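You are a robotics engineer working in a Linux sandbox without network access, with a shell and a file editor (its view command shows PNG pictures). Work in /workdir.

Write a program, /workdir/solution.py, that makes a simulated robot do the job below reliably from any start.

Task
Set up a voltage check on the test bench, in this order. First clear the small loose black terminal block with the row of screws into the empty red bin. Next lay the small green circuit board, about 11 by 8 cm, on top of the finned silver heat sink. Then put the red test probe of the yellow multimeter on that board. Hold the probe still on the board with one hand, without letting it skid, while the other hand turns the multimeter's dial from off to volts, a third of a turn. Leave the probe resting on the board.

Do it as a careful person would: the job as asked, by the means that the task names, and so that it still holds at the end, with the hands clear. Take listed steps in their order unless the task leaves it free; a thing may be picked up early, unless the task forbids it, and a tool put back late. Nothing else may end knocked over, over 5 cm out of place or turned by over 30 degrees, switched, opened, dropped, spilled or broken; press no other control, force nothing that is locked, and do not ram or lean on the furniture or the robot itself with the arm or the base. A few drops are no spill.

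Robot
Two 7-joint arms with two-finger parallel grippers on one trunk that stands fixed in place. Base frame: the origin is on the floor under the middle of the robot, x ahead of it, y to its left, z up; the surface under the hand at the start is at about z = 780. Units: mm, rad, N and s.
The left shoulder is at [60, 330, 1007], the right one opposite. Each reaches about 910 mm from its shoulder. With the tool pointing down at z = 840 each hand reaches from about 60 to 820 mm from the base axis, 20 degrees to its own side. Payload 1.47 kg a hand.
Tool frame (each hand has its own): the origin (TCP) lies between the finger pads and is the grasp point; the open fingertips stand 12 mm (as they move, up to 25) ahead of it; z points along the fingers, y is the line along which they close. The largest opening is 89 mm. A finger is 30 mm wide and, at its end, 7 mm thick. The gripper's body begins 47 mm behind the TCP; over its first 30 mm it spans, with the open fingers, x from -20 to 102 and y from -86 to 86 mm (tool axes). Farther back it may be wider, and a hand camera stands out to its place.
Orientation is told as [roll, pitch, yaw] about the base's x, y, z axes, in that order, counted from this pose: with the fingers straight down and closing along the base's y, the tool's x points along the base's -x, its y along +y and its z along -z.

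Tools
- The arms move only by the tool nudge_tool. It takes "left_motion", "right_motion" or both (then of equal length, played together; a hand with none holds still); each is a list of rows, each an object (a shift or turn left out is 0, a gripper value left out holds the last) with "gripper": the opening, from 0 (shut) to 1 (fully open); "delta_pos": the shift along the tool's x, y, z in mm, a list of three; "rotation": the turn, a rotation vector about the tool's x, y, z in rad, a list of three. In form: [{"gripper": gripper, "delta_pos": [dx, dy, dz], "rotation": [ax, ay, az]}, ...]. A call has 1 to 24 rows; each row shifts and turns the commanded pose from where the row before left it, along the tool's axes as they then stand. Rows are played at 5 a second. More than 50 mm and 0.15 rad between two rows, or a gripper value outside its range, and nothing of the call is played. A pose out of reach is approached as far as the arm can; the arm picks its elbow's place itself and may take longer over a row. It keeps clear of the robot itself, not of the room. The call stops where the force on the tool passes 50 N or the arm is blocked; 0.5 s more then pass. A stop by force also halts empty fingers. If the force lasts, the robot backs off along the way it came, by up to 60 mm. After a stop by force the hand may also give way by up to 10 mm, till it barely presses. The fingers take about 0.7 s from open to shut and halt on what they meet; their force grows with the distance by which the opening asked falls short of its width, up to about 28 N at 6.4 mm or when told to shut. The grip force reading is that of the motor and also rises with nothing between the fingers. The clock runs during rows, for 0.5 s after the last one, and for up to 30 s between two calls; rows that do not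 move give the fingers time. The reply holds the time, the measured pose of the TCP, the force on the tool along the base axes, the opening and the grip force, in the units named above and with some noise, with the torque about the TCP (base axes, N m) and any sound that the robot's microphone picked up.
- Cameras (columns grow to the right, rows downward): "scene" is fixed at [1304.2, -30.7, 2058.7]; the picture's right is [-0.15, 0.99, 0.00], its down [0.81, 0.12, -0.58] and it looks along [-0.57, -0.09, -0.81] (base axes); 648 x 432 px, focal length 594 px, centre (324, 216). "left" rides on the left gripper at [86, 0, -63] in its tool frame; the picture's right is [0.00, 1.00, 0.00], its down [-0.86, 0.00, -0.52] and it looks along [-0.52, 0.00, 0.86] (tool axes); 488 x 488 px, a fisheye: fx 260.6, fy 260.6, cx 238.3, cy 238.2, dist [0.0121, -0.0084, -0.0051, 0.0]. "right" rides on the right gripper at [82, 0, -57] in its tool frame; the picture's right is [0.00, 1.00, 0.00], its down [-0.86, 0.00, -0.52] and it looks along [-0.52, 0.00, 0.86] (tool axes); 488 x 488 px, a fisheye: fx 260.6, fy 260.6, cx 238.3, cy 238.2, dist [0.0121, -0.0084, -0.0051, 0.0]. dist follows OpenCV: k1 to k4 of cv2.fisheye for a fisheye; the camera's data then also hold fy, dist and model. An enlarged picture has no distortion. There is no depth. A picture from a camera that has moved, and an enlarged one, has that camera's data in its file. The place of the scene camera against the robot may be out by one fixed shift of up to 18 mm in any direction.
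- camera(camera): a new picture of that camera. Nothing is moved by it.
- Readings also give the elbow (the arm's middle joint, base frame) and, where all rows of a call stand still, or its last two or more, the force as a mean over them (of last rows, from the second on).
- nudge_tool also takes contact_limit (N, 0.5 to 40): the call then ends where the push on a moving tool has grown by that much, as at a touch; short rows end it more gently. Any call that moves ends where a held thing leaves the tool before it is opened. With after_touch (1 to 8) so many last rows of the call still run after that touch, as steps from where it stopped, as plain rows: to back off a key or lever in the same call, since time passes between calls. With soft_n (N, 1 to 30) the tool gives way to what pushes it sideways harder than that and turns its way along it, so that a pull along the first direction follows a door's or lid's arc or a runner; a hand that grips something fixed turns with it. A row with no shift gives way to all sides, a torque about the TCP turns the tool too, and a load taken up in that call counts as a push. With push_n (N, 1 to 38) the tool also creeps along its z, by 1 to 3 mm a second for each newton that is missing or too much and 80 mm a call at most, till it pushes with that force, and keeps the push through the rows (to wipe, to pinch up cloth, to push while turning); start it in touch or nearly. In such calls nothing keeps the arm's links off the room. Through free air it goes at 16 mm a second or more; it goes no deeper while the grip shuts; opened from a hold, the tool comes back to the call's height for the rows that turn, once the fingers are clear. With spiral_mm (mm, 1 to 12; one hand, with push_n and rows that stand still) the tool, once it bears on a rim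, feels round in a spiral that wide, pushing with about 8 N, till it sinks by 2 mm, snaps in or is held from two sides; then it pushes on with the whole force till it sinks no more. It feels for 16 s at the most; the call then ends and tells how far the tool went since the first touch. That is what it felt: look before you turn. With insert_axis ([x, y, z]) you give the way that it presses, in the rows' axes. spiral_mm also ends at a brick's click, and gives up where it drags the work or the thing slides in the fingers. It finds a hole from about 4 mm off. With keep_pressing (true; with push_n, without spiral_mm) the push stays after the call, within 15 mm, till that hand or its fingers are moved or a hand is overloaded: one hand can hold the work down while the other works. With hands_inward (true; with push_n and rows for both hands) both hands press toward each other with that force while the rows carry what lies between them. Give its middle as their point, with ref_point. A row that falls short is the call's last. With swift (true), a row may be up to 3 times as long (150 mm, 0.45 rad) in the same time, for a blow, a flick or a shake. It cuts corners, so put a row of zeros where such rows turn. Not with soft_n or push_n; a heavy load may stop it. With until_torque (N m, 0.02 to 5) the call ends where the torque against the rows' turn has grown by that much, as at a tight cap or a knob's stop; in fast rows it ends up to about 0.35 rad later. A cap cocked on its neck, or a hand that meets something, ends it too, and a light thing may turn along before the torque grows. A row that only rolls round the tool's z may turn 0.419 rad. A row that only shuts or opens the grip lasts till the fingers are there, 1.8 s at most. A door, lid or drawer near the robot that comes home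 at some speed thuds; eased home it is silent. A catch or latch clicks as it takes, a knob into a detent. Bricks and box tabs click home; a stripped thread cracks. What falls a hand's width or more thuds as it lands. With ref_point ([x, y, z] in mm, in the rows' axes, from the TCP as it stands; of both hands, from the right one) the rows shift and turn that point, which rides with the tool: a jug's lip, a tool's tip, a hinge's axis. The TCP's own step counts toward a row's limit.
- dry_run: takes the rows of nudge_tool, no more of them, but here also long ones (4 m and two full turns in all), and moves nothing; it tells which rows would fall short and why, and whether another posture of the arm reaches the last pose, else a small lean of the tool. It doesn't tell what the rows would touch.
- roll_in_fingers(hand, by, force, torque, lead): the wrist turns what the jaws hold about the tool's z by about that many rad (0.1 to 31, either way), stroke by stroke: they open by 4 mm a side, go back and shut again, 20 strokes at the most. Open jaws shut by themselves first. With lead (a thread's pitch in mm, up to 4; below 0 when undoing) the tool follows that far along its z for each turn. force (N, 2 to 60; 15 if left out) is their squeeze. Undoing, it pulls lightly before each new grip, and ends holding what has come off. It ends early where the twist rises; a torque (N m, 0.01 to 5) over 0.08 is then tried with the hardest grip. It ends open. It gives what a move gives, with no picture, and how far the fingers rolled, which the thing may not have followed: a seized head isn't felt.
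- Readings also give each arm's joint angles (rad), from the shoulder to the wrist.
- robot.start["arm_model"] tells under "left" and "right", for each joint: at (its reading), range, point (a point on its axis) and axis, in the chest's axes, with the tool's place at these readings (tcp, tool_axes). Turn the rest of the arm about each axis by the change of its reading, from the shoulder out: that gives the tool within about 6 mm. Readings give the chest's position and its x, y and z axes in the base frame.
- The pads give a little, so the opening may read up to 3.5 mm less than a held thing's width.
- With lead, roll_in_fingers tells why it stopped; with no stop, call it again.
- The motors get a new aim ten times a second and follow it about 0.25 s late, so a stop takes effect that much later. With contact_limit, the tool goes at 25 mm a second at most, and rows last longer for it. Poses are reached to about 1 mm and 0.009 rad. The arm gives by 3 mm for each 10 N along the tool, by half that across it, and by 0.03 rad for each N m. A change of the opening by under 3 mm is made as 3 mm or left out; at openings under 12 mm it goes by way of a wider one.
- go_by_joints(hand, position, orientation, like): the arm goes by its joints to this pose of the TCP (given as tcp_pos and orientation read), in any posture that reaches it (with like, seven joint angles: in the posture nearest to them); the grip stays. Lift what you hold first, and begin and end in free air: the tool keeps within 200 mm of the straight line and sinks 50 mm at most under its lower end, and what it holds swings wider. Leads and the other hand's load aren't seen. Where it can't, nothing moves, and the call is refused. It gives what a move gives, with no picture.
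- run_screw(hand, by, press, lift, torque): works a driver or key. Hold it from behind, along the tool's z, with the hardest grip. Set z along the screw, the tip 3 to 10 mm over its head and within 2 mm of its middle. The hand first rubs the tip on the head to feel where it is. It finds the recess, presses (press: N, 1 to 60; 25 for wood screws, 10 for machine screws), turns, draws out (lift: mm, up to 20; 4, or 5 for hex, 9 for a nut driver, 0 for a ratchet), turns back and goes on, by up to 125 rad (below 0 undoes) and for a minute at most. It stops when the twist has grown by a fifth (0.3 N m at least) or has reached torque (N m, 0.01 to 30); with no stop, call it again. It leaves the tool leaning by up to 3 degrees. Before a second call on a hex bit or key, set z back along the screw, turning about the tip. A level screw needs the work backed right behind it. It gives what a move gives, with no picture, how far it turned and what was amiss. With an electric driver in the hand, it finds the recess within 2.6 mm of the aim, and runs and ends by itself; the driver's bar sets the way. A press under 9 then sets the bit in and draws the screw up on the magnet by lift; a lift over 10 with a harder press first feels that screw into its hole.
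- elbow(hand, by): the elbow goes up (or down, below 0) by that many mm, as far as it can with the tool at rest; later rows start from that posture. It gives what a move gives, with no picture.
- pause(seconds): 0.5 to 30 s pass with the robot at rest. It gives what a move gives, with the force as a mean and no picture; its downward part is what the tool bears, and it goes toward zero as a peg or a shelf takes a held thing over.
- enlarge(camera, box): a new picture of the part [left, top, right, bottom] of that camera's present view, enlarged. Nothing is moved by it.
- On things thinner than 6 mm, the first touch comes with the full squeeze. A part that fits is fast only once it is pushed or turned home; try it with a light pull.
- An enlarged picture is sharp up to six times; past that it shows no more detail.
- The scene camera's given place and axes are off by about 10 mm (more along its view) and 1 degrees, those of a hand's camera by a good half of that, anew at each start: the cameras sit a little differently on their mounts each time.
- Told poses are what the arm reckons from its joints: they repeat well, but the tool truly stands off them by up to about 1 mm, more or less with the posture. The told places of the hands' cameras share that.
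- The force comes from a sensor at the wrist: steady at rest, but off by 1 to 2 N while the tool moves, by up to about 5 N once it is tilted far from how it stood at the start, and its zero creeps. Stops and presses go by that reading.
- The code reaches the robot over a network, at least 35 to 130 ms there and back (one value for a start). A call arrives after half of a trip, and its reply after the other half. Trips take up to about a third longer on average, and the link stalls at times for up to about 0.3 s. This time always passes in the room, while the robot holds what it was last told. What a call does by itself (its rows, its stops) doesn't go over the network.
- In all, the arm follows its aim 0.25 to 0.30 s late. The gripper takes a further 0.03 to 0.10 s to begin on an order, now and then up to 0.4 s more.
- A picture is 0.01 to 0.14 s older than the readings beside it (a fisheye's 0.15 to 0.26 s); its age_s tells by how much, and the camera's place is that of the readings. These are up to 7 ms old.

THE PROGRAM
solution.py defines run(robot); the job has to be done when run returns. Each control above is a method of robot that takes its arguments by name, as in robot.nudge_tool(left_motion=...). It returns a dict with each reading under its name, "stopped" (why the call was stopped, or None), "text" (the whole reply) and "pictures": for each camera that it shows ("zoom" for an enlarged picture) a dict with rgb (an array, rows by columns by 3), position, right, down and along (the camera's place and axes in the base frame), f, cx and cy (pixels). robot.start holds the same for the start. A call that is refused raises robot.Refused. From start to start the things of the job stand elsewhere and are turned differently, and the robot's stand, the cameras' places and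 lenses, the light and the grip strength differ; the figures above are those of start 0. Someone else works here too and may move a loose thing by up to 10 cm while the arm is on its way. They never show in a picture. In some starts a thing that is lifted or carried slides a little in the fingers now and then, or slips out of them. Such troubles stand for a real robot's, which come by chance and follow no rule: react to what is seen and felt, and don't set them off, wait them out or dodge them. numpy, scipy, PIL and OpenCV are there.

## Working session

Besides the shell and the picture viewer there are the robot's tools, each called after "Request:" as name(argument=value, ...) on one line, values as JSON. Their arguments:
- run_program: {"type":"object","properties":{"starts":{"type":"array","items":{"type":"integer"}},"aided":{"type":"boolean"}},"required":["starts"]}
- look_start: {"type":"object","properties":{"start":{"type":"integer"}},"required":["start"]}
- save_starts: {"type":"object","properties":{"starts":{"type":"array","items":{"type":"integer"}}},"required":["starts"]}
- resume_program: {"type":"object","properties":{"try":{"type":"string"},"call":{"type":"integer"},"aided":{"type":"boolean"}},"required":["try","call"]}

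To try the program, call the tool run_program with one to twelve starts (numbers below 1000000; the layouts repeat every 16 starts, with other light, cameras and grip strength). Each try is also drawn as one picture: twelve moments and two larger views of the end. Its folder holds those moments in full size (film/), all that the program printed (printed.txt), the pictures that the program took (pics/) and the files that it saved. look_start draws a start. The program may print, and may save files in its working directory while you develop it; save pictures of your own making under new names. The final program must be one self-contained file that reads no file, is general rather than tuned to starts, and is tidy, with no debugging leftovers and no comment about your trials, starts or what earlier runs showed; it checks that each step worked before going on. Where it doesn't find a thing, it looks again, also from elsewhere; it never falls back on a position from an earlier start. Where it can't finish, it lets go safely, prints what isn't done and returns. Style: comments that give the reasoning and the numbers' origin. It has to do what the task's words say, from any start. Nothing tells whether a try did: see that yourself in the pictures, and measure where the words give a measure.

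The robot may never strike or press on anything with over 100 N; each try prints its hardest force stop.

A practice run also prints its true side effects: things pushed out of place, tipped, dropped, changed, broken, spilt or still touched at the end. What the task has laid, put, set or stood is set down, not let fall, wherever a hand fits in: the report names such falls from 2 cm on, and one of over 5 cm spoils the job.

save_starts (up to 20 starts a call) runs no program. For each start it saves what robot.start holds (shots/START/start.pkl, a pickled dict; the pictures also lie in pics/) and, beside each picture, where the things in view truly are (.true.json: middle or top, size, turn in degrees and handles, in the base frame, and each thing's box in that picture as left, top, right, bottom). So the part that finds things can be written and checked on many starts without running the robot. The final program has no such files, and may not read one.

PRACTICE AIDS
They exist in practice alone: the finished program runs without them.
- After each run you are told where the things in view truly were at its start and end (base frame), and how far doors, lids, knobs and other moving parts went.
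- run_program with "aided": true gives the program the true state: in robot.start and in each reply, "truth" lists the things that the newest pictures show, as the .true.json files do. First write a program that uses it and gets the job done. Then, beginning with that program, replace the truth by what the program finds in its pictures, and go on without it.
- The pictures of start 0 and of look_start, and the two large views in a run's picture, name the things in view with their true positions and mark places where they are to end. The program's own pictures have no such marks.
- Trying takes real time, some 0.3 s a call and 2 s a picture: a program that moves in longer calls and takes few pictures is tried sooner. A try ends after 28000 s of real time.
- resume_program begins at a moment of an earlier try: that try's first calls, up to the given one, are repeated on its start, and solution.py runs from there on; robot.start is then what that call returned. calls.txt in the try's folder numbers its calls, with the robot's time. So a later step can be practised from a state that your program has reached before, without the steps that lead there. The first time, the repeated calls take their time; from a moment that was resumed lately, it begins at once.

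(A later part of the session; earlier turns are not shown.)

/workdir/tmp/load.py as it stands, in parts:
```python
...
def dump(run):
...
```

Request:
run_program(starts=[360,364,355,359,363,352], aided=true)

```text
start 360: the program ran to its end; ended at 854 s after 421 calls; force stops 0; side effects: none; picture: runs/033_start360/film.png
truly, at the start (base frame, mm): terminal block middle [770.0, -223.0, 792.0], turned -177.0 degrees; red reject bin top [534.0, -514.0, 784.0], turned -82.0 degrees; control board middle [620.0, -210.0, 790.0], turned 0.0 degrees; heat sink middle [419.0, -185.0, 798.0], turned -43.0 degrees; test probe middle [635.0, 176.0, 787.0], turned 94.0 degrees; multimeter dial middle [463.0, 270.0, 833.0], turned to 0.0 degrees (shut 0.0, open 240.0); load bank handwheel middle [540.0, 133.0, 828.0], turned to 0.0 degrees (shut 0.0, open 180.0); multimeter middle [478.0, 274.0, 800.0], turned -78.0 degrees; test probe middle [514.0, -26.0, 787.0], turned -85.0 degrees; bench breaker lever middle [650.0, 296.0, 877.0], turned to 60.0 degrees (shut 0.0, open 60.0); probe lead middle [400.0, 156.0, 705.0]; probe lead middle [368.0, 169.0, 693.0]; scope probe middle [618.0, -106.0, 787.0], turned -82.0 degrees; parts bin middle [534.0, -514.0, 817.0], turned -82.0 degrees
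truly, at the end (base frame, mm): terminal block middle [770.0, -223.0, 792.0], turned -177.0 degrees; red reject bin top [534.0, -514.0, 784.0], turned -82.0 degrees; control board middle [620.0, -210.0, 790.0], turned 0.0 degrees; heat sink middle [419.0, -185.0, 798.0], turned -43.0 degrees; test probe middle [635.0, 176.0, 787.0], turned 94.0 degrees; multimeter dial middle [463.0, 270.0, 833.0], turned to 0.0 degrees (shut 0.0, open 240.0); bench breaker lever middle [650.0, 296.0, 877.0], turned to 60.0 degrees (shut 0.0, open 60.0); parts bin middle [534.0, -514.0, 817.0], turned -82.0 degrees; multimeter middle [478.0, 274.0, 800.0], turned -78.0 degrees; load bank handwheel middle [540.0, 133.0, 828.0], turned to 0.0 degrees (shut 0.0, open 180.0); bit case middle [680.0, 555.0, 794.0], turned -85.0 degrees; probe lead middle [400.0, 156.0, 705.0]; probe lead middle [368.0, 169.0, 693.0]
truly, parts that move: multimeter dial turns from 0 (shut) to 240 (open) degrees: 0 at the start, 0 to 0 on the way, 0 at the end; load bank handwheel turns from 0 (shut) to 180 (open) degrees: 0 at the start, 0 to 0 on the way, 0 at the end; bench breaker lever turns from 0 (shut) to 60 (open) degrees: 60 at the start, 60 to 60 on the way, 60 at the end; circuit breaker lever turns from 0 (shut) to 50 (open) degrees: -0 at the start, -0 to -0 on the way, -0 at the end
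Setback: can't find the terminal block, circuit board, heat sink
Setback: can't find the terminal block, circuit board, heat sink
Setback: can't find the terminal block, heat sink
Setback: can't find the terminal block, heat sink
Setback: can't find the terminal block, heat sink
Setback: can't find the terminal block, heat sink
Setback: can't find the terminal block, heat sink
Setback: can't find the heat sink
Setback: can't find the heat sink
Setback: can't find the heat sink
Setback: can't find the heat sink
Setback: can't find the heat sink
Stopped: Setback("12 tries didn't find the things on the bench")
Not done: find the things on the bench; leave the red probe on the board
t=854 calls=421 pics=161 cpu=78

start 364: the program ran to its end; ended at 79 s after 32 calls; force stops 0; side effects: none; picture: runs/033_start364/film.png
truly, at the start (base frame, mm): terminal block middle [692.0, -430.0, 792.0], turned -53.0 degrees; red reject bin top [502.0, -580.0, 784.0], turned 30.0 degrees; control board middle [620.0, -260.0, 790.0], turned 0.0 degrees; heat sink middle [445.0, -230.0, 798.0], turned -57.0 degrees; test probe middle [506.0, 32.0, 788.0], turned 12.0 degrees; multimeter dial middle [463.0, 220.0, 833.0], turned to 0.0 degrees (shut 0.0, open 240.0); load bank handwheel middle [540.0, 83.0, 828.0], turned to 0.0 degrees (shut 0.0, open 180.0); multimeter middle [478.0, 224.0, 800.0], turned -78.0 degrees; bench breaker lever middle [650.0, 246.0, 877.0], turned to 60.0 degrees (shut 0.0, open 60.0); test probe middle [515.0, -76.0, 787.0], turned -85.0 degrees
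truly, at the end (base frame, mm): terminal block middle [692.0, -430.0, 792.0], turned -53.0 degrees; red reject bin top [502.0, -580.0, 784.0], turned 30.0 degrees; control board middle [620.0, -260.0, 790.0], turned 0.0 degrees; heat sink middle [445.0, -230.0, 798.0], turned -57.0 degrees; test probe middle [506.0, 32.0, 788.0], turned 12.0 degrees; multimeter dial middle [463.0, 220.0, 833.0], turned to 0.0 degrees (shut 0.0, open 240.0); parts bin middle [502.0, -580.0, 817.0], turned 30.0 degrees; bench breaker lever middle [650.0, 246.0, 877.0], turned to 60.0 degrees (shut 0.0, open 60.0); multimeter middle [478.0, 224.0, 800.0], turned -78.0 degrees; load bank handwheel middle [540.0, 83.0, 828.0], turned to 0.0 degrees (shut 0.0, open 180.0); bit case middle [680.0, 505.0, 794.0], turned -85.0 degrees; probe lead middle [367.0, 119.0, 693.0]
truly, parts that move: multimeter dial turns from 0 (shut) to 240 (open) degrees: 0 at the start, 0 to 0 on the way, 0 at the end; load bank handwheel turns from 0 (shut) to 180 (open) degrees: 0 at the start, 0 to 0 on the way, 0 at the end; bench breaker lever turns from 0 (shut) to 60 (open) degrees: 60 at the start, 60 to 60 on the way, 60 at the end; meter box range dial turns from 0 (shut) to 240 (open) degrees: 0 at the start, 0 to 0 on the way, 0 at the end; meter box power switch turns from 0 (shut) to 60 (open) degrees: 60 at the start, 60 to 60 on the way, 60 at the end
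Stopped: RecursionError('maximum recursion depth exceeded')
Not done: leave the red probe on the board
t=79 calls=32 pics=10 cpu=22

start 355: the program ran to its end; ended at 67 s after 28 calls; force stops 0; side effects: none; picture: runs/033_start355/film.png
truly, at the start (base frame, mm): terminal block middle [779.0, -365.0, 792.0], turned -11.0 degrees; red reject bin top [545.0, -496.0, 784.0], turned 70.0 degrees; control board middle [640.0, -217.0, 790.0], turned -2.0 degrees; heat sink middle [459.0, -196.0, 798.0], turned -105.0 degrees; test probe middle [686.0, 130.0, 787.0], turned 20.0 degrees; multimeter dial middle [463.0, 270.0, 833.0], turned to 0.0 degrees (shut 0.0, open 240.0); load bank handwheel middle [540.0, 133.0, 828.0], turned to 0.0 degrees (shut 0.0, open 180.0); multimeter middle [478.0, 274.0, 800.0], turned -78.0 degrees; test probe middle [514.0, -26.0, 787.0], turned -85.0 degrees; bench breaker lever middle [650.0, 296.0, 877.0], turned to 60.0 degrees (shut 0.0, open 60.0); probe lead middle [390.0, 159.0, 693.0]; probe lead middle [367.0, 169.0, 693.0]; parts bin middle [545.0, -496.0, 817.0], turned 70.0 degrees; scope probe middle [618.0, -106.0, 787.0], turned -82.0 degrees
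truly, at the end (base frame, mm): terminal block middle [779.0, -365.0, 792.0], turned -11.0 degrees; red reject bin top [545.0, -496.0, 784.0], turned 70.0 degrees; control board middle [640.0, -217.0, 790.0], turned -2.0 degrees; heat sink middle [459.0, -196.0, 798.0], turned -105.0 degrees; test probe middle [686.0, 130.0, 787.0], turned 20.0 degrees; multimeter dial middle [463.0, 270.0, 833.0], turned to 0.0 degrees (shut 0.0, open 240.0); parts bin middle [545.0, -496.0, 817.0], turned 70.0 degrees; bench breaker lever middle [650.0, 296.0, 877.0], turned to 60.0 degrees (shut 0.0, open 60.0); multimeter middle [478.0, 274.0, 800.0], turned -78.0 degrees; load bank handwheel middle [540.0, 133.0, 828.0], turned to 0.0 degrees (shut 0.0, open 180.0); bit case middle [680.0, 555.0, 794.0], turned -85.0 degrees; probe lead middle [390.0, 159.0, 693.0]; probe lead middle [367.0, 169.0, 693.0]
truly, parts that move: multimeter dial turns from 0 (shut) to 240 (open) degrees: 0 at the start, 0 to 0 on the way, 0 at the end; load bank handwheel turns from 0 (shut) to 180 (open) degrees: 0 at the start, 0 to 0 on the way, 0 at the end; bench breaker lever turns from 0 (shut) to 60 (open) degrees: 60 at the start, 60 to 60 on the way, 60 at the end; meter box range dial turns from 0 (shut) to 240 (open) degrees: 0 at the start, 0 to 0 on the way, 0 at the end; meter box power switch turns from 0 (shut) to 60 (open) degrees: 60 at the start, 60 to 60 on the way, 60 at the end
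Stopped: RecursionError('maximum recursion depth exceeded')
Not done: leave the red probe on the board
t=66 calls=28 pics=9 cpu=18

start 359: the program ran to its end; ended at 61 s after 26 calls; force stops 0; side effects: none; picture: runs/033_start359/film.png
truly, at the start (base frame, mm): terminal block middle [572.0, -349.0, 792.0], turned 3.0 degrees; red reject bin top [456.0, -554.0, 784.0], turned 43.0 degrees; control board middle [620.0, -260.0, 790.0], turned 0.0 degrees; heat sink middle [439.0, -221.0, 798.0], turned 159.0 degrees; test probe middle [711.0, 79.0, 787.0], turned 34.0 degrees; multimeter dial middle [463.0, 220.0, 833.0], turned to 0.0 degrees (shut 0.0, open 240.0); load bank handwheel middle [540.0, 83.0, 828.0], turned to 0.0 degrees (shut 0.0, open 180.0); multimeter middle [478.0, 224.0, 800.0], turned -78.0 degrees; parts bin middle [456.0, -554.0, 817.0], turned 43.0 degrees; test probe middle [514.0, -76.0, 787.0], turned -85.0 degrees; bench breaker lever middle [650.0, 246.0, 877.0], turned to 60.0 degrees (shut 0.0, open 60.0); scope probe middle [618.0, -156.0, 787.0], turned -82.0 degrees
truly, at the end (base frame, mm): terminal block middle [572.0, -349.0, 792.0], turned 3.0 degrees; red reject bin top [456.0, -554.0, 784.0], turned 43.0 degrees; control board middle [620.0, -260.0, 790.0], turned 0.0 degrees; heat sink middle [439.0, -221.0, 798.0], turned 159.0 degrees; test probe middle [711.0, 79.0, 787.0], turned 34.0 degrees; multimeter dial middle [463.0, 220.0, 833.0], turned to 0.0 degrees (shut 0.0, open 240.0); parts bin middle [456.0, -554.0, 817.0], turned 43.0 degrees; bench breaker lever middle [650.0, 246.0, 877.0], turned to 60.0 degrees (shut 0.0, open 60.0); multimeter middle [478.0, 224.0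, 800.0], turned -78.0 degrees; load bank handwheel middle [540.0, 83.0, 828.0], turned to 0.0 degrees (shut 0.0, open 180.0); bit case middle [680.0, 505.0, 794.0], turned -85.0 degrees; probe lead middle [401.0, 99.0, 705.0]; probe lead middle [368.0, 119.0, 693.0]
truly, parts that move: multimeter dial turns from 0 (shut) to 240 (open) degrees: 0 at the start, 0 to 0 on the way, 0 at the end; load bank handwheel turns from 0 (shut) to 180 (open) degrees: 0 at the start, 0 to 0 on the way, 0 at the end; bench breaker lever turns from 0 (shut) to 60 (open) degrees: 60 at the start, 60 to 60 on the way, 60 at the end
Stopped: RecursionError('maximum recursion depth exceeded')
Not done: leave the red probe on the board
t=61 calls=26 pics=9 cpu=18

start 363: the program ran to its end; ended at 68 s after 26 calls; force stops 0; side effects: none; picture: runs/033_start363/film.png
truly, at the start (base frame, mm): terminal block middle [821.0, -322.0, 792.0], turned -115.0 degrees; red reject bin top [636.0, -532.0, 784.0], turned -132.0 degrees; control board middle [641.0, -296.0, 790.0], turned -60.0 degrees; heat sink middle [449.0, -240.0, 798.0], turned 130.0 degrees; test probe middle [493.0, 58.0, 787.0], turned -44.0 degrees; multimeter dial middle [513.0, 270.0, 833.0], turned to 0.0 degrees (shut 0.0, open 240.0); load bank handwheel middle [590.0, 133.0, 828.0], turned to 0.0 degrees (shut 0.0, open 180.0); test probe middle [564.0, -26.0, 787.0], turned -85.0 degrees; multimeter middle [528.0, 274.0, 800.0], turned -78.0 degrees; probe lead middle [417.0, 169.0, 693.0]; bench breaker lever middle [700.0, 296.0, 877.0], turned to 60.0 degrees (shut 0.0, open 60.0); scope probe middle [668.0, -106.0, 787.0], turned -82.0 degrees
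truly, at the end (base frame, mm): terminal block middle [821.0, -322.0, 792.0], turned -115.0 degrees; red reject bin top [636.0, -532.0, 784.0], turned -132.0 degrees; control board middle [641.0, -296.0, 790.0], turned -60.0 degrees; heat sink middle [449.0, -240.0, 798.0], turned 130.0 degrees; test probe middle [493.0, 58.0, 787.0], turned -44.0 degrees; multimeter dial middle [513.0, 270.0, 833.0], turned to 0.0 degrees (shut 0.0, open 240.0); multimeter middle [528.0, 274.0, 800.0], turned -78.0 degrees; bench breaker lever middle [700.0, 296.0, 877.0], turned to 60.0 degrees (shut 0.0, open 60.0); parts bin middle [636.0, -532.0, 817.0], turned -132.0 degrees; load bank handwheel middle [590.0, 133.0, 828.0], turned to 0.0 degrees (shut 0.0, open 180.0); probe lead middle [417.0, 169.0, 693.0]; bit case middle [730.0, 555.0, 794.0], turned -85.0 degrees
truly, parts that move: multimeter dial turns from 0 (shut) to 240 (open) degrees: 0 at the start, 0 to 0 on the way, 0 at the end; load bank handwheel turns from 0 (shut) to 180 (open) degrees: 0 at the start, 0 to 0 on the way, 0 at the end; bench breaker lever turns from 0 (shut) to 60 (open) degrees: 60 at the start, 60 to 60 on the way, 60 at the end; meter box power switch turns from 0 (shut) to 60 (open) degrees: 60 at the start, 60 to 60 on the way, 60 at the end
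Stopped: RecursionError('maximum recursion depth exceeded')
Not done: leave the red probe on the board
t=68 calls=26 pics=9 cpu=22

start 352: the program ran to its end; ended at 69 s after 27 calls; force stops 0; side effects: none; picture: runs/033_start352/film.png
truly, at the start (base frame, mm): terminal block middle [778.0, -232.0, 792.0], turned 146.0 degrees; red reject bin top [507.0, -589.0, 784.0], turned 97.0 degrees; control board middle [620.0, -260.0, 790.0], turned 0.0 degrees; heat sink middle [504.0, -211.0, 798.0], turned -2.0 degrees; test probe middle [408.0, -184.0, 787.0], turned 103.0 degrees; multimeter dial middle [463.0, 220.0, 833.0], turned to 0.0 degrees (shut 0.0, open 240.0); load bank handwheel middle [540.0, 83.0, 828.0], turned to 0.0 degrees (shut 0.0, open 180.0); test probe middle [514.0, -76.0, 787.0], turned -85.0 degrees; multimeter middle [478.0, 224.0, 800.0], turned -78.0 degrees; scope probe middle [618.0, -156.0, 787.0], turned -82.0 degrees
truly, at the end (base frame, mm): terminal block middle [778.0, -232.0, 792.0], turned 146.0 degrees; red reject bin top [507.0, -589.0, 784.0], turned 97.0 degrees; control board middle [620.0, -260.0, 790.0], turned 0.0 degrees; heat sink middle [504.0, -211.0, 798.0], turned -2.0 degrees; test probe middle [408.0, -184.0, 787.0], turned 103.0 degrees; multimeter dial middle [463.0, 220.0, 833.0], turned to 0.0 degrees (shut 0.0, open 240.0); parts bin middle [507.0, -589.0, 817.0], turned 97.0 degrees; bench breaker lever middle [650.0, 246.0, 877.0], turned to 60.0 degrees (shut 0.0, open 60.0); multimeter middle [478.0, 224.0, 800.0], turned -78.0 degrees; load bank handwheel middle [540.0, 83.0, 828.0], turned to 0.0 degrees (shut 0.0, open 180.0); bit case middle [680.0,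 505.0, 794.0], turned -85.0 degrees; probe lead middle [367.0, 119.0, 693.0]
truly, parts that move: multimeter dial turns from 0 (shut) to 240 (open) degrees: 0 at the start, 0 to 0 on the way, 0 at the end; load bank handwheel turns from 0 (shut) to 180 (open) degrees: 0 at the start, 0 to 0 on the way, 0 at the end; bench breaker lever turns from 0 (shut) to 60 (open) degrees: 60 at the start, 60 to 60 on the way, 60 at the end; meter box range dial turns from 0 (shut) to 240 (open) degrees: 0 at the start, 0 to 0 on the way, 0 at the end; meter box power switch turns from 0 (shut) to 60 (open) degrees: 60 at the start, 60 to 60 on the way, 60 at the end
Stopped: RecursionError('maximum recursion depth exceeded')
Not done: leave the red probe on the board
t=69 calls=27 pics=9 cpu=23
```

```bash
cd /workdir && ls runs/033_start360 runs/033_start360/pics | head -40; cat tmp/v12.py tmp/load.py; sed -n 80,140p tmp/dbg.py
```

```text
runs/033_start360:
calls.txt
dump.pkl
film
film.png
log.txt
pics
printed.txt
solution.py

runs/033_start360/pics:
000_left.json
000_left.png
000_right.json
000_right.png
000_scene.json
000_scene.png
005_left.json
005_left.png
007_left.json
007_left.png
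010_left.json
010_left.png
012_left.json
012_left.png
019_right.json
019_right.png
021_right.json
021_right.png
024_right.json
024_right.png
026_right.json
026_right.png
030_left.json
030_left.png
034_right.json
034_right.png
037_right.json
037_right.png
040_right.json
from load import *
L=dump(sys.argv[1]); W=dump.views
ims=[]
for n in map(int,sys.argv[2:]):
    v=min(W,key=lambda w:abs(w.n-n)); im=v.rgb[...,::-1].copy(); cv2.putText(im,str(v.n),(5,25),0,0.8,(0,255,255),2); ims.append(im)
while len(ims)%3: ims.append(ims[0]*0)
cv2.imwrite('m.png',np.vstack([np.hstack(ims[i:i+3]) for i in range(0,len(ims),3)]))
import pickle,glob,sys,time,numpy as np,cv2,os
G={}
exec('\n'.join(open(f).read() for f in sorted(glob.glob('/workdir/src/*.py'))),G); globals().update({k:v for k,v in G.items() if not k.startswith('__')})
def load(s,cal=True):
    D=pickle.load(open(f'/workdir/data/{s}.pkl','rb')); M={'left':np.zeros(6),'right':np.zeros(6)}
    if cal: M=pickle.load(open('/workdir/data/mounts.pk','rb'))[s]
    T={}
    for d in D:
        d['v']=View(d['pic'],M[d['hand']],d['tcp'],d['R'],d['opening'])
        for t in d['truth'] or []:
            n=t['name']
            if n=='test probe' and t['yaw']==-85: n='black probe'
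            T[n]=t
    return D,M,T
def views(D,tag,hand=None): return [d['v'] for d in D if d['tag']==tag and hand in (None,d['hand'])]
KN={'terminal block':(BLOCK,0,0),'red reject bin':(BIN,270,0),'control board':(BOARD,0,0),'heat sink':(SINK,90,0),'test probe':(PROBE,0,-13),'multimeter':(METER,90,0)}
def truth(T,n):
    k,turn,off=KN[n]; t=T[n]; c=t.get('centre',t.get('top')); h=t['yaw']+turn
    return Thing(k,np.array([c[0],c[1],780.])+off*direction(h),h)
def err(a,t):
    d=t.local(a.foot); return np.array([d[0],d[1],wrap(a.heading-t.heading,t.kind.period)])
KINDS={k.name:k for k in G.values() if isinstance(k,Kind) and k is not UPTURNED_BLOCK and k is not TOPPLED_BLOCK}
def unplain(p): return Thing(KINDS[p[0]],*p[1:])
def dump(run):
    L,V=pickle.load(open(f'/workdir/runs/{run}/dump.pkl','rb'))
    W=[View(dict(v['pic'],rgb=cv2.imdecode(v['png'],1)),v['mount'],v['tcp'],v['R'],v['opening'],v['load'] and unplain(v['load'])) for v in V]
    for w,v in zip(W,V): w.T=v['truth']; w.n=v['n']; w.hand=v['hand']
    for d in L:
        d['things']={KINDS[p[0]]:unplain(p) for p in d.get('things',[])}; d['kind']=KINDS[d['kind']]
        if 'views' in d: d['vs']=[W[i] for i in d['views']]; d['v']=d['vs'][-1]
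        d['T']=d['truth']
    dump.views=W
    return L
class FR:
    start={}
        try: return f(self, kind, *a, **k)
        finally:
            d = dict(call=name, n=_STATE["n"], kind=kind.name, things=[_plain(t) for t in self.things.values()], truth=dict(_STATE["truth"]))
            if name == "plan_move":
                d["heights"] = (self.relief(but=kind).grown[..., 0] - BENCH).astype(np.uint8); d["edge"] = self.clutter.front_edge
            else: d["views"] = [a[0].last_view.index]
            _DUMP.append(d)
    setattr(Job, name, g)
for _n in ("plan_move", "find", "confirm"): _dumping(_n)
def run(robot):
    try: _run(_Spy(robot))
    except Exception: print(_tb.format_exc()[-900:])
    finally:
        open("log.txt", "w").write("\n".join(_LOG) + "\n"); print(f"t={_STATE['t']:.0f} calls={_STATE['n']} pics={_STATE['pics']} cpu={_time.process_time():.0f}")
        _pk.dump((_DUMP, _VIEWS), open("dump.pkl", "wb"))
_best_drag = best_drag
def best_drag(*a):
    t0 = _time.process_time(); r = _best_drag(*a); _log(f"best_drag {_fmt(r)} {r[2].round()} cpu {_time.process_time() - t0:.1f}"); return r
_set_down = Job.set_down
def _down(self, arm, goal):
    _log(f"set_down {_fmt(goal)} {_fmt(arm.grip)} sag {arm.grip.sag:.0f} z {arm.grip.pose(goal).place[2]:.1f}"); return _set_down(self, arm, goal)
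Job.set_down = _down
_bare = bare_share
def bare_share(probe, view):
    r = _bare(probe, view); _log(f"bare_share {r:.2f}"); return r
_best_pull = best_pull
def best_pull(*a):
    t0 = _time.process_time(); r = _best_pull(*a); _log(f"best_pull {_fmt(r)} {r[2] is not None and r[2].round()} of {len(a[2])} cpu {_time.process_time() - t0:.1f}"); return r
```

```bash
cd /workdir/tmp && python3 v12.py 033_start360 5 7 10 12 19 21 24 26 34 && head -30 ../runs/033_start360/log.txt
```

```text
   1.5 #1 unfold [] -> None left
   3.9 #2 unfold [] -> None right
   6.2 #4 picture 1 camera left
   8.9 #6 picture 2 camera left
  12.3 #8 picture 3 camera left
  15.8 #10 picture 4 camera left
  27.5 #13 unfold [] -> None left
  29.2 #15 picture 5 camera right
  31.6 #17 picture 6 camera right
  35.1 #19 picture 7 camera right
  38.5 #21 picture 8 camera right
  52.2 #24 picture 9 camera left
  61.2 #27 picture 10 camera right
  62.7 #29 picture 11 camera right
  70.5 #31 picture 12 camera right
  76.4 #33 unfold [] -> None right
  80.7 #35 picture 13 camera left
  84.5 #37 picture 14 camera left
  97.4 #39 unfold [] -> None left
 100.9 #41 picture 15 camera right
 109.1 #44 picture 16 camera left
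 112.6 #46 picture 17 camera left
 112.6 #46 get_bearings [] !! can't find the terminal block, circuit board, heat sink
 118.0 #47 unfold [] -> None left
 119.0 #48 unfold [] -> None right
 121.2 #50 picture 18 camera left
 123.9 #52 picture 19 camera left
 127.3 #54 picture 20 camera left
 130.8 #56 picture 21 camera left
 139.8 #59 unfold [] -> None left
```

View /workdir/tmp/m.png

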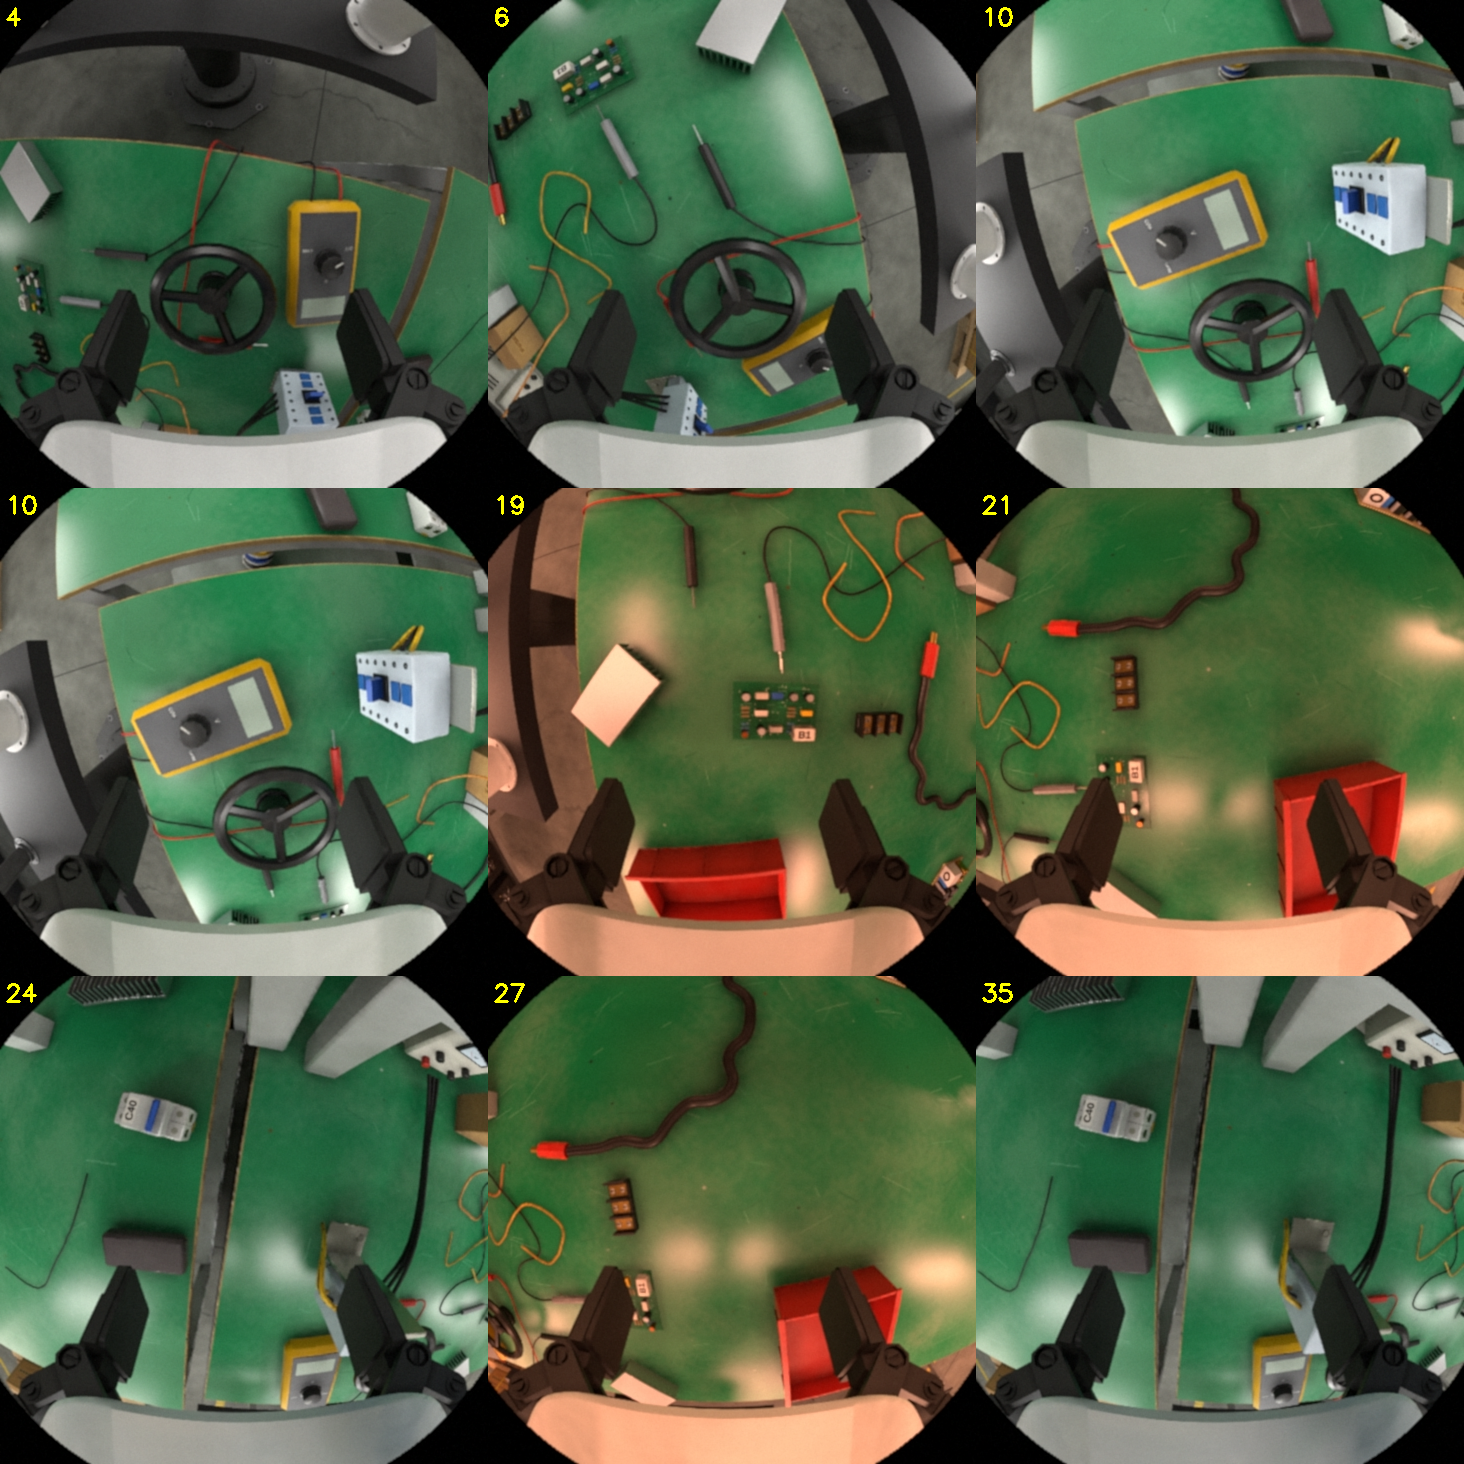

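Request:
save_starts(starts=[1000,1001,1002,1003,1004,1005,1006,1007,1008,1009,1010,1011,1012,1013,1014,1015,1016,1017,1018,1019])

```text
shots/1000: start.pkl, pics/000_scene.true.json, pics/000_right.true.json, pics/000_left.true.json
shots/1001: start.pkl, pics/000_scene.true.json, pics/000_right.true.json, pics/000_left.true.json
shots/1002: start.pkl, pics/000_scene.true.json, pics/000_right.true.json, pics/000_left.true.json
shots/1003: start.pkl, pics/000_scene.true.json, pics/000_right.true.json, pics/000_left.true.json
shots/1004: start.pkl, pics/000_scene.true.json, pics/000_right.true.json, pics/000_left.true.json
shots/1005: start.pkl, pics/000_scene.true.json, pics/000_right.true.json, pics/000_left.true.json
shots/1006: start.pkl, pics/000_scene.true.json, pics/000_right.true.json, pics/000_left.true.json
shots/1007: start.pkl, pics/000_scene.true.json, pics/000_right.true.json, pics/000_left.true.json
shots/1008: start.pkl, pics/000_scene.true.json, pics/000_right.true.json, pics/000_left.true.json
shots/1009: start.pkl, pics/000_scene.true.json, pics/000_right.true.json, pics/000_left.true.json
shots/1010: start.pkl, pics/000_scene.true.json, pics/000_right.true.json, pics/000_left.true.json
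shots/1011: start.pkl, pics/000_scene.true.json, pics/000_right.true.json, pics/000_left.true.json
shots/1012: start.pkl, pics/000_scene.true.json, pics/000_right.true.json, pics/000_left.true.json
shots/1013: start.pkl, pics/000_scene.true.json, pics/000_right.true.json, pics/000_left.true.json
shots/1014: start.pkl, pics/000_scene.true.json, pics/000_right.true.json, pics/000_left.true.json
shots/1015: start.pkl, pics/000_scene.true.json, pics/000_right.true.json, pics/000_left.true.json
shots/1016: start.pkl, pics/000_scene.true.json, pics/000_right.true.json, pics/000_left.true.json
shots/1017: start.pkl, pics/000_scene.true.json, pics/000_right.true.json, pics/000_left.true.json
shots/1018: start.pkl, pics/000_scene.true.json, pics/000_right.true.json, pics/000_left.true.json
shots/1019: start.pkl, pics/000_scene.true.json, pics/000_right.true.json, pics/000_left.true.json
```

```bash
cd /workdir; ls shots | wc -l; ls shots | tr '\n' ' '; ls runs | wc -l; ls data | tr '\n' ' '; ls shots/1000 shots/1000/pics; df -h . | tail -1
```

```text
37
0 1 10 1000 1001 1002 1003 1004 1005 1006 1007 1008 1009 1010 1011 1012 1013 1014 1015 1016 1017 1018 1019 11 12 13 14 15 2 3 312 4 5 6 7 8 9 164
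16.pkl 17.pkl 18.pkl 19.pkl 20.pkl 21.pkl 22.pkl 23.pkl 24.pkl 25.pkl 26.pkl 27.pkl 28.pkl 29.pkl 30.pkl 31.pkl mounts.pk mounts_old.pk shots/1000:
pics
start.pkl

shots/1000/pics:
000_left.json
000_left.png
000_left.true.json
000_right.json
000_right.png
000_right.true.json
000_scene.json
000_scene.png
000_scene.true.json
/dev/vda        252G  6.9G   75G   9% /
```

Request:
save_starts(starts=[1020,1021,1022,1023,1024,1025,1026,1027,1028,1029,1030,1031,1032,1033,1034,1035,1036,1037,1038,1039])

```text
shots/1020: start.pkl, pics/000_scene.true.json, pics/000_right.true.json, pics/000_left.true.json
shots/1021: start.pkl, pics/000_scene.true.json, pics/000_right.true.json, pics/000_left.true.json
shots/1022: start.pkl, pics/000_scene.true.json, pics/000_right.true.json, pics/000_left.true.json
shots/1023: start.pkl, pics/000_scene.true.json, pics/000_right.true.json, pics/000_left.true.json
shots/1024: start.pkl, pics/000_scene.true.json, pics/000_right.true.json, pics/000_left.true.json
shots/1025: start.pkl, pics/000_scene.true.json, pics/000_right.true.json, pics/000_left.true.json
shots/1026: start.pkl, pics/000_scene.true.json, pics/000_right.true.json, pics/000_left.true.json
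shots/1027: start.pkl, pics/000_scene.true.json, pics/000_right.true.json, pics/000_left.true.json
shots/1028: start.pkl, pics/000_scene.true.json, pics/000_right.true.json, pics/000_left.true.json
shots/1029: start.pkl, pics/000_scene.true.json, pics/000_right.true.json, pics/000_left.true.json
shots/1030: start.pkl, pics/000_scene.true.json, pics/000_right.true.json, pics/000_left.true.json
shots/1031: start.pkl, pics/000_scene.true.json, pics/000_right.true.json, pics/000_left.true.json
shots/1032: start.pkl, pics/000_scene.true.json, pics/000_right.true.json, pics/000_left.true.json
shots/1033: start.pkl, pics/000_scene.true.json, pics/000_right.true.json, pics/000_left.true.json
shots/1034: start.pkl, pics/000_scene.true.json, pics/000_right.true.json, pics/000_left.true.json
shots/1035: start.pkl, pics/000_scene.true.json, pics/000_right.true.json, pics/000_left.true.json
shots/1036: start.pkl, pics/000_scene.true.json, pics/000_right.true.json, pics/000_left.true.json
shots/1037: start.pkl, pics/000_scene.true.json, pics/000_right.true.json, pics/000_left.true.json
shots/1038: start.pkl, pics/000_scene.true.json, pics/000_right.true.json, pics/000_left.true.json
shots/1039: start.pkl, pics/000_scene.true.json, pics/000_right.true.json, pics/000_left.true.json
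```

Request:
save_starts(starts=[1040,1041,1042,1043,1044,1045,1046,1047,1048,1049,1050,1051,1052,1053,1054,1055,1056,1057,1058,1059])

```text
shots/1040: start.pkl, pics/000_scene.true.json, pics/000_right.true.json, pics/000_left.true.json
shots/1041: start.pkl, pics/000_scene.true.json, pics/000_right.true.json, pics/000_left.true.json
shots/1042: start.pkl, pics/000_scene.true.json, pics/000_right.true.json, pics/000_left.true.json
shots/1043: start.pkl, pics/000_scene.true.json, pics/000_right.true.json, pics/000_left.true.json
shots/1044: start.pkl, pics/000_scene.true.json, pics/000_right.true.json, pics/000_left.true.json
shots/1045: start.pkl, pics/000_scene.true.json, pics/000_right.true.json, pics/000_left.true.json
shots/1046: start.pkl, pics/000_scene.true.json, pics/000_right.true.json, pics/000_left.true.json
shots/1047: start.pkl, pics/000_scene.true.json, pics/000_right.true.json, pics/000_left.true.json
shots/1048: start.pkl, pics/000_scene.true.json, pics/000_right.true.json, pics/000_left.true.json
shots/1049: start.pkl, pics/000_scene.true.json, pics/000_right.true.json, pics/000_left.true.json
shots/1050: start.pkl, pics/000_scene.true.json, pics/000_right.true.json, pics/000_left.true.json
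shots/1051: start.pkl, pics/000_scene.true.json, pics/000_right.true.json, pics/000_left.true.json
shots/1052: start.pkl, pics/000_scene.true.json, pics/000_right.true.json, pics/000_left.true.json
shots/1053: start.pkl, pics/000_scene.true.json, pics/000_right.true.json, pics/000_left.true.json
shots/1054: start.pkl, pics/000_scene.true.json, pics/000_right.true.json, pics/000_left.true.json
shots/1055: start.pkl, pics/000_scene.true.json, pics/000_right.true.json, pics/000_left.true.json
shots/1056: start.pkl, pics/000_scene.true.json, pics/000_right.true.json, pics/000_left.true.json
shots/1057: start.pkl, pics/000_scene.true.json, pics/000_right.true.json, pics/000_left.true.json
shots/1058: start.pkl, pics/000_scene.true.json, pics/000_right.true.json, pics/000_left.true.json
shots/1059: start.pkl, pics/000_scene.true.json, pics/000_right.true.json, pics/000_left.true.json
```

```bash
cd /workdir/tmp && cat > cast.py <<'EOF'
import glob,cv2,numpy as np,re
rows=[]; seen=set()
for d in sorted(glob.glob('../runs/*_start*'))+sorted(glob.glob('../shots/*')):
    s=int(re.findall(r'\d+',d)[-1])
    if s in seen: continue
    for h in ('left','right'):
        im=cv2.imread(f'{d}/pics/000_{h}.png')
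        if im is None: continue
        seen.add(s)
        im=im[...,::-1].astype(float)
        w=np.median(im[462:482,200:280].reshape(-1,3),0)
        r,g,b=im[30:400,60:430].reshape(-1,3).T
        m=(g>1.25*r)&(g>1.1*b)&(g>30)
        be=np.array([np.median(x[m]) for x in (r,g,b)]) if m.sum()>100 else np.zeros(3)+1
        rows.append((s,h,w,be,m.mean(),f'{d}/pics/000_{h}.png'))
import pickle; pickle.dump(rows,open('cast.pk','wb'))
rb=np.array([np.log(r[2][0]/r[2][2]) for r in rows]); gm=np.array([np.log(r[2][1]/np.sqrt(r[2][0]*r[2][2])) for r in rows])
print(len(rows)); P=[0,1,5,25,50,75,95,99,100]
print('log r/b',np.percentile(rb,P).round(2)); print('log g/rb',np.percentile(gm,P).round(2)); print('white g',np.percentile([r[2][1] for r in rows],P)); print('bench g',np.percentile([r[3][1] for r in rows],P))
o=np.argsort(rb)
for i in list(o[:8])+list(o[-14:]): print(rows[i][:2],rows[i][2],rows[i][3],round(rb[i],2),round(gm[i],2),round(rows[i][4],2))
EOF
python3 cast.py
```

```text
450
log r/b [-1.   -0.79 -0.13 -0.04 -0.    0.04  0.11  0.15  0.61]
log g/rb [-0.07 -0.02 -0.01  0.01  0.02  0.03  0.06  0.14  0.16]
white g [ 62.    85.47 116.   159.   180.5  205.   242.   253.51 255.  ]
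bench g [ 72.    78.98  88.45 104.   113.   122.   140.   151.51 174.  ]
(11, 'left') [ 47.  91. 128.] [ 62. 137.  96.] -1.0 0.16 0.4
(1011, 'left') [ 48.  88. 120.] [ 54. 122.  85.] -0.92 0.15 0.44
(333, 'left') [ 50.  91. 121.] [ 58. 132.  91.] -0.88 0.16 0.46
(324, 'left') [ 53.  91. 123.] [ 63. 134.  89.] -0.84 0.12 0.45
(1028, 'left') [ 55.5  94.  125. ] [ 51. 119.  84.] -0.81 0.12 0.45
(344, 'left') [ 59.  99. 126.] [ 69. 144.  93.] -0.76 0.14 0.44
(9, 'left') [ 55.5  88.5 118. ] [ 57. 121.  79.] -0.75 0.09 0.37
(8, 'left') [ 52.  87. 110.] [ 50. 111.  71.] -0.75 0.14 0.42
(1045, 'left') [197. 187. 175.] [ 52. 107.  64.] 0.12 0.01 0.43
(18, 'left') [188. 189. 167.] [ 53. 114.  72.] 0.12 0.06 0.37
(138, 'left') [195. 185. 173.] [ 55. 118.  74.] 0.12 0.01 0.55
(22, 'left') [252. 246. 223.] [ 65. 138.  84.] 0.12 0.04 0.44
(1036, 'right') [163. 158. 144.] [43. 91. 58.] 0.12 0.03 0.36
(306, 'left') [147.  142.  129.5] [39. 85. 51.] 0.13 0.03 0.35
(304, 'right') [167. 164. 147.] [ 46. 104.  65.] 0.13 0.05 0.44
(306, 'right') [187. 182. 163.] [ 49. 107.  67.] 0.14 0.04 0.34
(0, 'right') [153. 145. 132.] [ 47. 104.  61.] 0.15 0.02 0.41
(349, 'right') [213. 204. 183.] [ 79. 151.  94.] 0.15 0.03 0.39
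(128, 'right') [159. 153. 136.] [ 50. 105.  62.] 0.16 0.04 0.4
(1018, 'right') [202. 196. 172.] [46. 99. 60.] 0.16 0.05 0.36
(1028, 'right') [205. 192. 174.] [ 61. 123.  79.] 0.16 0.02 0.44
(360, 'right') [253. 173. 137.] [61. 96. 47.] 0.61 -0.07 0.34
```

```bash
cd /workdir/tmp && cat > cast2.py <<'EOF'
import glob,cv2,numpy as np,re,pickle
rows=[]; seen=set()
for d in sorted(glob.glob('../runs/*_start*'))+sorted(glob.glob('../shots/*')):
    s=int(re.findall(r'\d+',d)[-1])
    if s in seen: continue
    for h in ('left','right','scene'):
        f=f'{d}/pics/000_{h}.png'; im=cv2.imread(f)
        if im is None: continue
        seen.add(s)
        raw=im[...,::-1].astype(np.float32); im=cv2.GaussianBlur(raw,(0,0),1.5)
        r,g,b=im.reshape(-1,3).T+1
        m=(g>1.2*r)&(g>1.05*b)&(g>30)
        cr,cb=np.median(np.log(r/g)[m]),np.median(np.log(b/g)[m])
        hp=(raw-im)[...,1].ravel()
        sharp=np.percentile(np.abs(hp),99.5)
        rows.append((s,h,cr,cb,np.median(g[m]),np.median(np.abs(hp[m]))*1.48,sharp,(raw.max(-1)>=254).mean(),f))
pickle.dump(rows,open('cast2.pk','wb'))
P=[0,1,5,25,50,75,95,99,100]
for hs in (('left','right'),('scene',)):
    R=[r for r in rows if r[1] in hs]; print(hs,len(R))
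    for k,n in ((2,'log r/g'),(3,'log b/g'),(4,'g'),(5,'noise'),(6,'sharp'),(7,'clip')):
        v=np.array([r[k] for r in R]); o=np.argsort(v)
        print(' ',n,np.percentile(v,P).round(2),[R[i][0] for i in o[:3]],[R[i][0] for i in o[-3:]])
EOF
python3 cast2.py
```

```text
('left', 'right') 450
  log r/g [-0.88 -0.78 -0.75 -0.7  -0.68 -0.65 -0.61 -0.57 -0.39] [138, 1014, 14] [167, 1030, 360]
  log b/g [-0.68 -0.48 -0.44 -0.4  -0.37 -0.35 -0.31 -0.29 -0.26] [360, 128, 0] [19, 1014, 150]
  g [ 74.16  80.84  90.98 106.12 115.09 125.07 141.26 153.05 176.56] [1032, 17, 116] [135, 1001, 319]
  noise [1.04 1.11 1.23 1.55 1.9  2.38 2.85 3.04 3.18] [61, 134, 183] [47, 333, 129]
  sharp [17.01 22.29 24.65 30.56 38.1  46.46 57.44 61.51 67.72] [312, 1000, 1002] [1037, 183, 146]
  clip [0.   0.   0.   0.   0.   0.01 0.05 0.08 0.13] [49, 8, 8] [146, 1001, 319]
('scene',) 225
  log r/g [-0.95 -0.9  -0.84 -0.76 -0.68 -0.62 -0.56 -0.52 -0.48] [136, 55, 1046] [174, 1024, 313]
  log b/g [-0.49 -0.47 -0.44 -0.4  -0.37 -0.34 -0.29 -0.26 -0.24] [80, 304, 184] [1002, 135, 19]
  g [ 84.   103.83 107.49 119.88 129.25 139.29 152.61 167.75 173.65] [326, 142, 1034] [37, 314, 162]
  noise [1.06 1.25 1.37 1.66 1.96 2.37 2.91 3.14 3.29] [1008, 183, 0] [16, 1026, 7]
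  sharp [34.25 38.69 41.82 49.02 57.38 72.17 83.33 88.54 93.9 ] [168, 140, 6] [216, 163, 17]
  clip [0.   0.   0.   0.   0.01 0.02 0.05 0.05 0.08] [126, 168, 140] [151, 139, 1020]
```

```bash
cd /workdir/tmp && cat > cast3.py <<'EOF'
import glob,cv2,numpy as np,re,sys
def est(im):
    s=np.log(cv2.GaussianBlur(im.astype(np.float32),(0,0),0.8).reshape(-1,3)+4)
    m=(s[:,1]-(s[:,0]+s[:,2])/2>0.3)&(s[:,1]>np.log(30))
    return np.median(s[m]-s[m,1:2],0)[[0,2]],m.mean()
for d in sys.argv[1:]:
    for h in ('left','right'):
        fs=sorted(glob.glob(f'../runs/{d}/pics/*_{h}.png'))
        E=[est(cv2.imread(f)[...,::-1]) for f in fs]
        e=np.array([x[0] for x in E])
        print(d,h,len(fs),'med',np.median(e,0).round(2),'min',e.min(0).round(2),'max',e.max(0).round(2),'share',round(min(x[1] for x in E),2))
EOF
python3 cast3.py 033_start360 028_start304 028_start306 028_start308 028_start311 028_start312 030_start319 030_start324
```

```text
033_start360 left 86 med [-0.66 -0.4 ] min [-0.78 -0.43] max [-0.59 -0.38] share 0.33
033_start360 right 77 med [-0.35 -0.65] min [-0.38 -0.67] max [-0.3  -0.63] share 0.3
028_start304 left 8 med [-0.63 -0.41] min [-0.72 -0.44] max [-0.59 -0.41] share 0.35
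028_start304 right 24 med [-0.69 -0.43] min [-0.75 -0.45] max [-0.6  -0.42] share 0.31
028_start306 left 8 med [-0.66 -0.46] min [-0.76 -0.48] max [-0.62 -0.45] share 0.28
028_start306 right 30 med [-0.7  -0.43] min [-0.78 -0.46] max [-0.65 -0.43] share 0.25
028_start308 left 8 med [-0.69 -0.39] min [-0.8  -0.42] max [-0.66 -0.39] share 0.33
028_start308 right 31 med [-0.68 -0.43] min [-0.8  -0.45] max [-0.64 -0.42] share 0.32
028_start311 left 14 med [-0.69 -0.37] min [-0.8  -0.39] max [-0.64 -0.36] share 0.32
028_start311 right 18 med [-0.7  -0.38] min [-0.79 -0.39] max [-0.6  -0.35] share 0.26
028_start312 left 93 med [-0.72 -0.38] min [-0.81 -0.4 ] max [-0.65 -0.36] share 0.33
028_start312 right 71 med [-0.74 -0.41] min [-0.79 -0.42] max [-0.64 -0.39] share 0.29
030_start319 left 8 med [-0.67 -0.34] min [-0.77 -0.36] max [-0.65 -0.33] share 0.24
030_start319 right 53 med [-0.73 -0.39] min [-0.8 -0.4] max [-0.63 -0.35] share 0.18
030_start324 left 8 med [-0.64 -0.37] min [-0.76 -0.4 ] max [-0.6  -0.36] share 0.31
030_start324 right 46 med [-0.73 -0.36] min [-0.83 -0.38] max [-0.68 -0.35] share 0.31
```

```bash
cd /workdir/tmp && cat > cast4.py <<'EOF'
import glob,cv2,numpy as np,re,sys
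def est(im):
    s=cv2.GaussianBlur(im.astype(np.float32),(0,0),0.8)[::2,::2].reshape(-1,3)
    r,g,b=s.T; out=[]
    for gr in (g*g/((r+20)*(b+20)), g/(r+b+40), 2*g-r-b):
        for q in (0.9,0.8):
            m=np.median(s[gr>np.quantile(gr,q)],0); out.append(np.log(m[[0,2]]/m[1]))
    w=np.median(im[462:482,200:280].reshape(-1,3),0); out.append(np.log(w[[0,2]]/w[1]))
    return np.array(out)
M=[];S=[];X=[];SV=[]
for d in sorted(glob.glob('../runs/0[23]*'))[::2]:
    mm=[]
    for h in ('left','right'):
        fs=sorted(glob.glob(f'{d}/pics/*_{h}.png'))[:30]
        if len(fs)<6: break
        e=np.array([est(cv2.imread(f)[...,::-1]) for f in fs]); m=np.median(e,0)
        mm.append(m); X.append(e-m); SV.append(np.median(e[1:5],0)-m); S.append(e[0]-m)
    if len(mm)==2 and '360' not in d: M.append(mm)
M=np.array(M); X=np.vstack(X); S=np.array(S); SV=np.array(SV)
np.set_printoptions(precision=3,suppress=True,linewidth=150)
for k in range(7):
    print(k,'mean',M[:,:,k].mean((0,1)),'sd between',M[:,:,k].std((0,1)),'LR corr',np.array([np.corrcoef(M[:,0,k,j],M[:,1,k,j])[0,1] for j in (0,1)]),'with white',np.array([np.corrcoef(M[:,:,k,j].ravel(),M[:,:,6,j].ravel())[0,1] for j in (0,1)]))
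    print('   per pic sd',X[:,k].std(0),'max',np.abs(X[:,k]).max(0),' start',S[:,k].mean(0),S[:,k].std(0),' survey',SV[:,k].mean(0),SV[:,k].std(0))
EOF
python3 cast4.py
```

```text
0 mean [-1.041 -0.462] sd between [0.051 0.04 ] LR corr [0.147 0.72 ] with white [0.349 0.553]
   per pic sd [0.119 0.026] max [0.565 0.108]  start [0.066 0.019] [0.05  0.014]  survey [-0.036 -0.003] [0.037 0.009]
1 mean [-0.909 -0.431] sd between [0.051 0.039] LR corr [0.14  0.729] with white [0.28  0.546]
   per pic sd [0.099 0.023] max [0.435 0.1  ]  start [0.069 0.016] [0.062 0.015]  survey [-0.043 -0.009] [0.032 0.009]
2 mean [-1.04  -0.453] sd between [0.05  0.038] LR corr [0.154 0.769] with white [0.362 0.577]
   per pic sd [0.119 0.025] max [0.559 0.108]  start [0.068 0.014] [0.05  0.012]  survey [-0.034 -0.008] [0.036 0.008]
3 mean [-0.908 -0.425] sd between [0.051 0.037] LR corr [0.141 0.752] with white [0.28  0.559]
   per pic sd [0.098 0.024] max [0.435 0.099]  start [0.069 0.014] [0.062 0.016]  survey [-0.042 -0.011] [0.032 0.01 ]
4 mean [-0.964 -0.433] sd between [0.05  0.036] LR corr [0.351 0.735] with white [0.354 0.563]
   per pic sd [0.125 0.027] max [0.594 0.1  ]  start [0.068 0.011] [0.056 0.015]  survey [-0.026 -0.008] [0.043 0.01 ]
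5 mean [-0.86  -0.412] sd between [0.05  0.036] LR corr [0.177 0.755] with white [0.211 0.585]
   per pic sd [0.097 0.023] max [0.405 0.09 ]  start [0.054 0.008] [0.057 0.015]  survey [-0.033 -0.008] [0.032 0.008]
6 mean [-0.043 -0.048] sd between [0.04  0.056] LR corr [0.362 0.282] with white [1. 1.]
   per pic sd [0.104 0.051] max [1.784 0.563]  start [0.016 0.035] [0.069 0.07 ]  survey [0.    0.013] [0.065 0.037]
```

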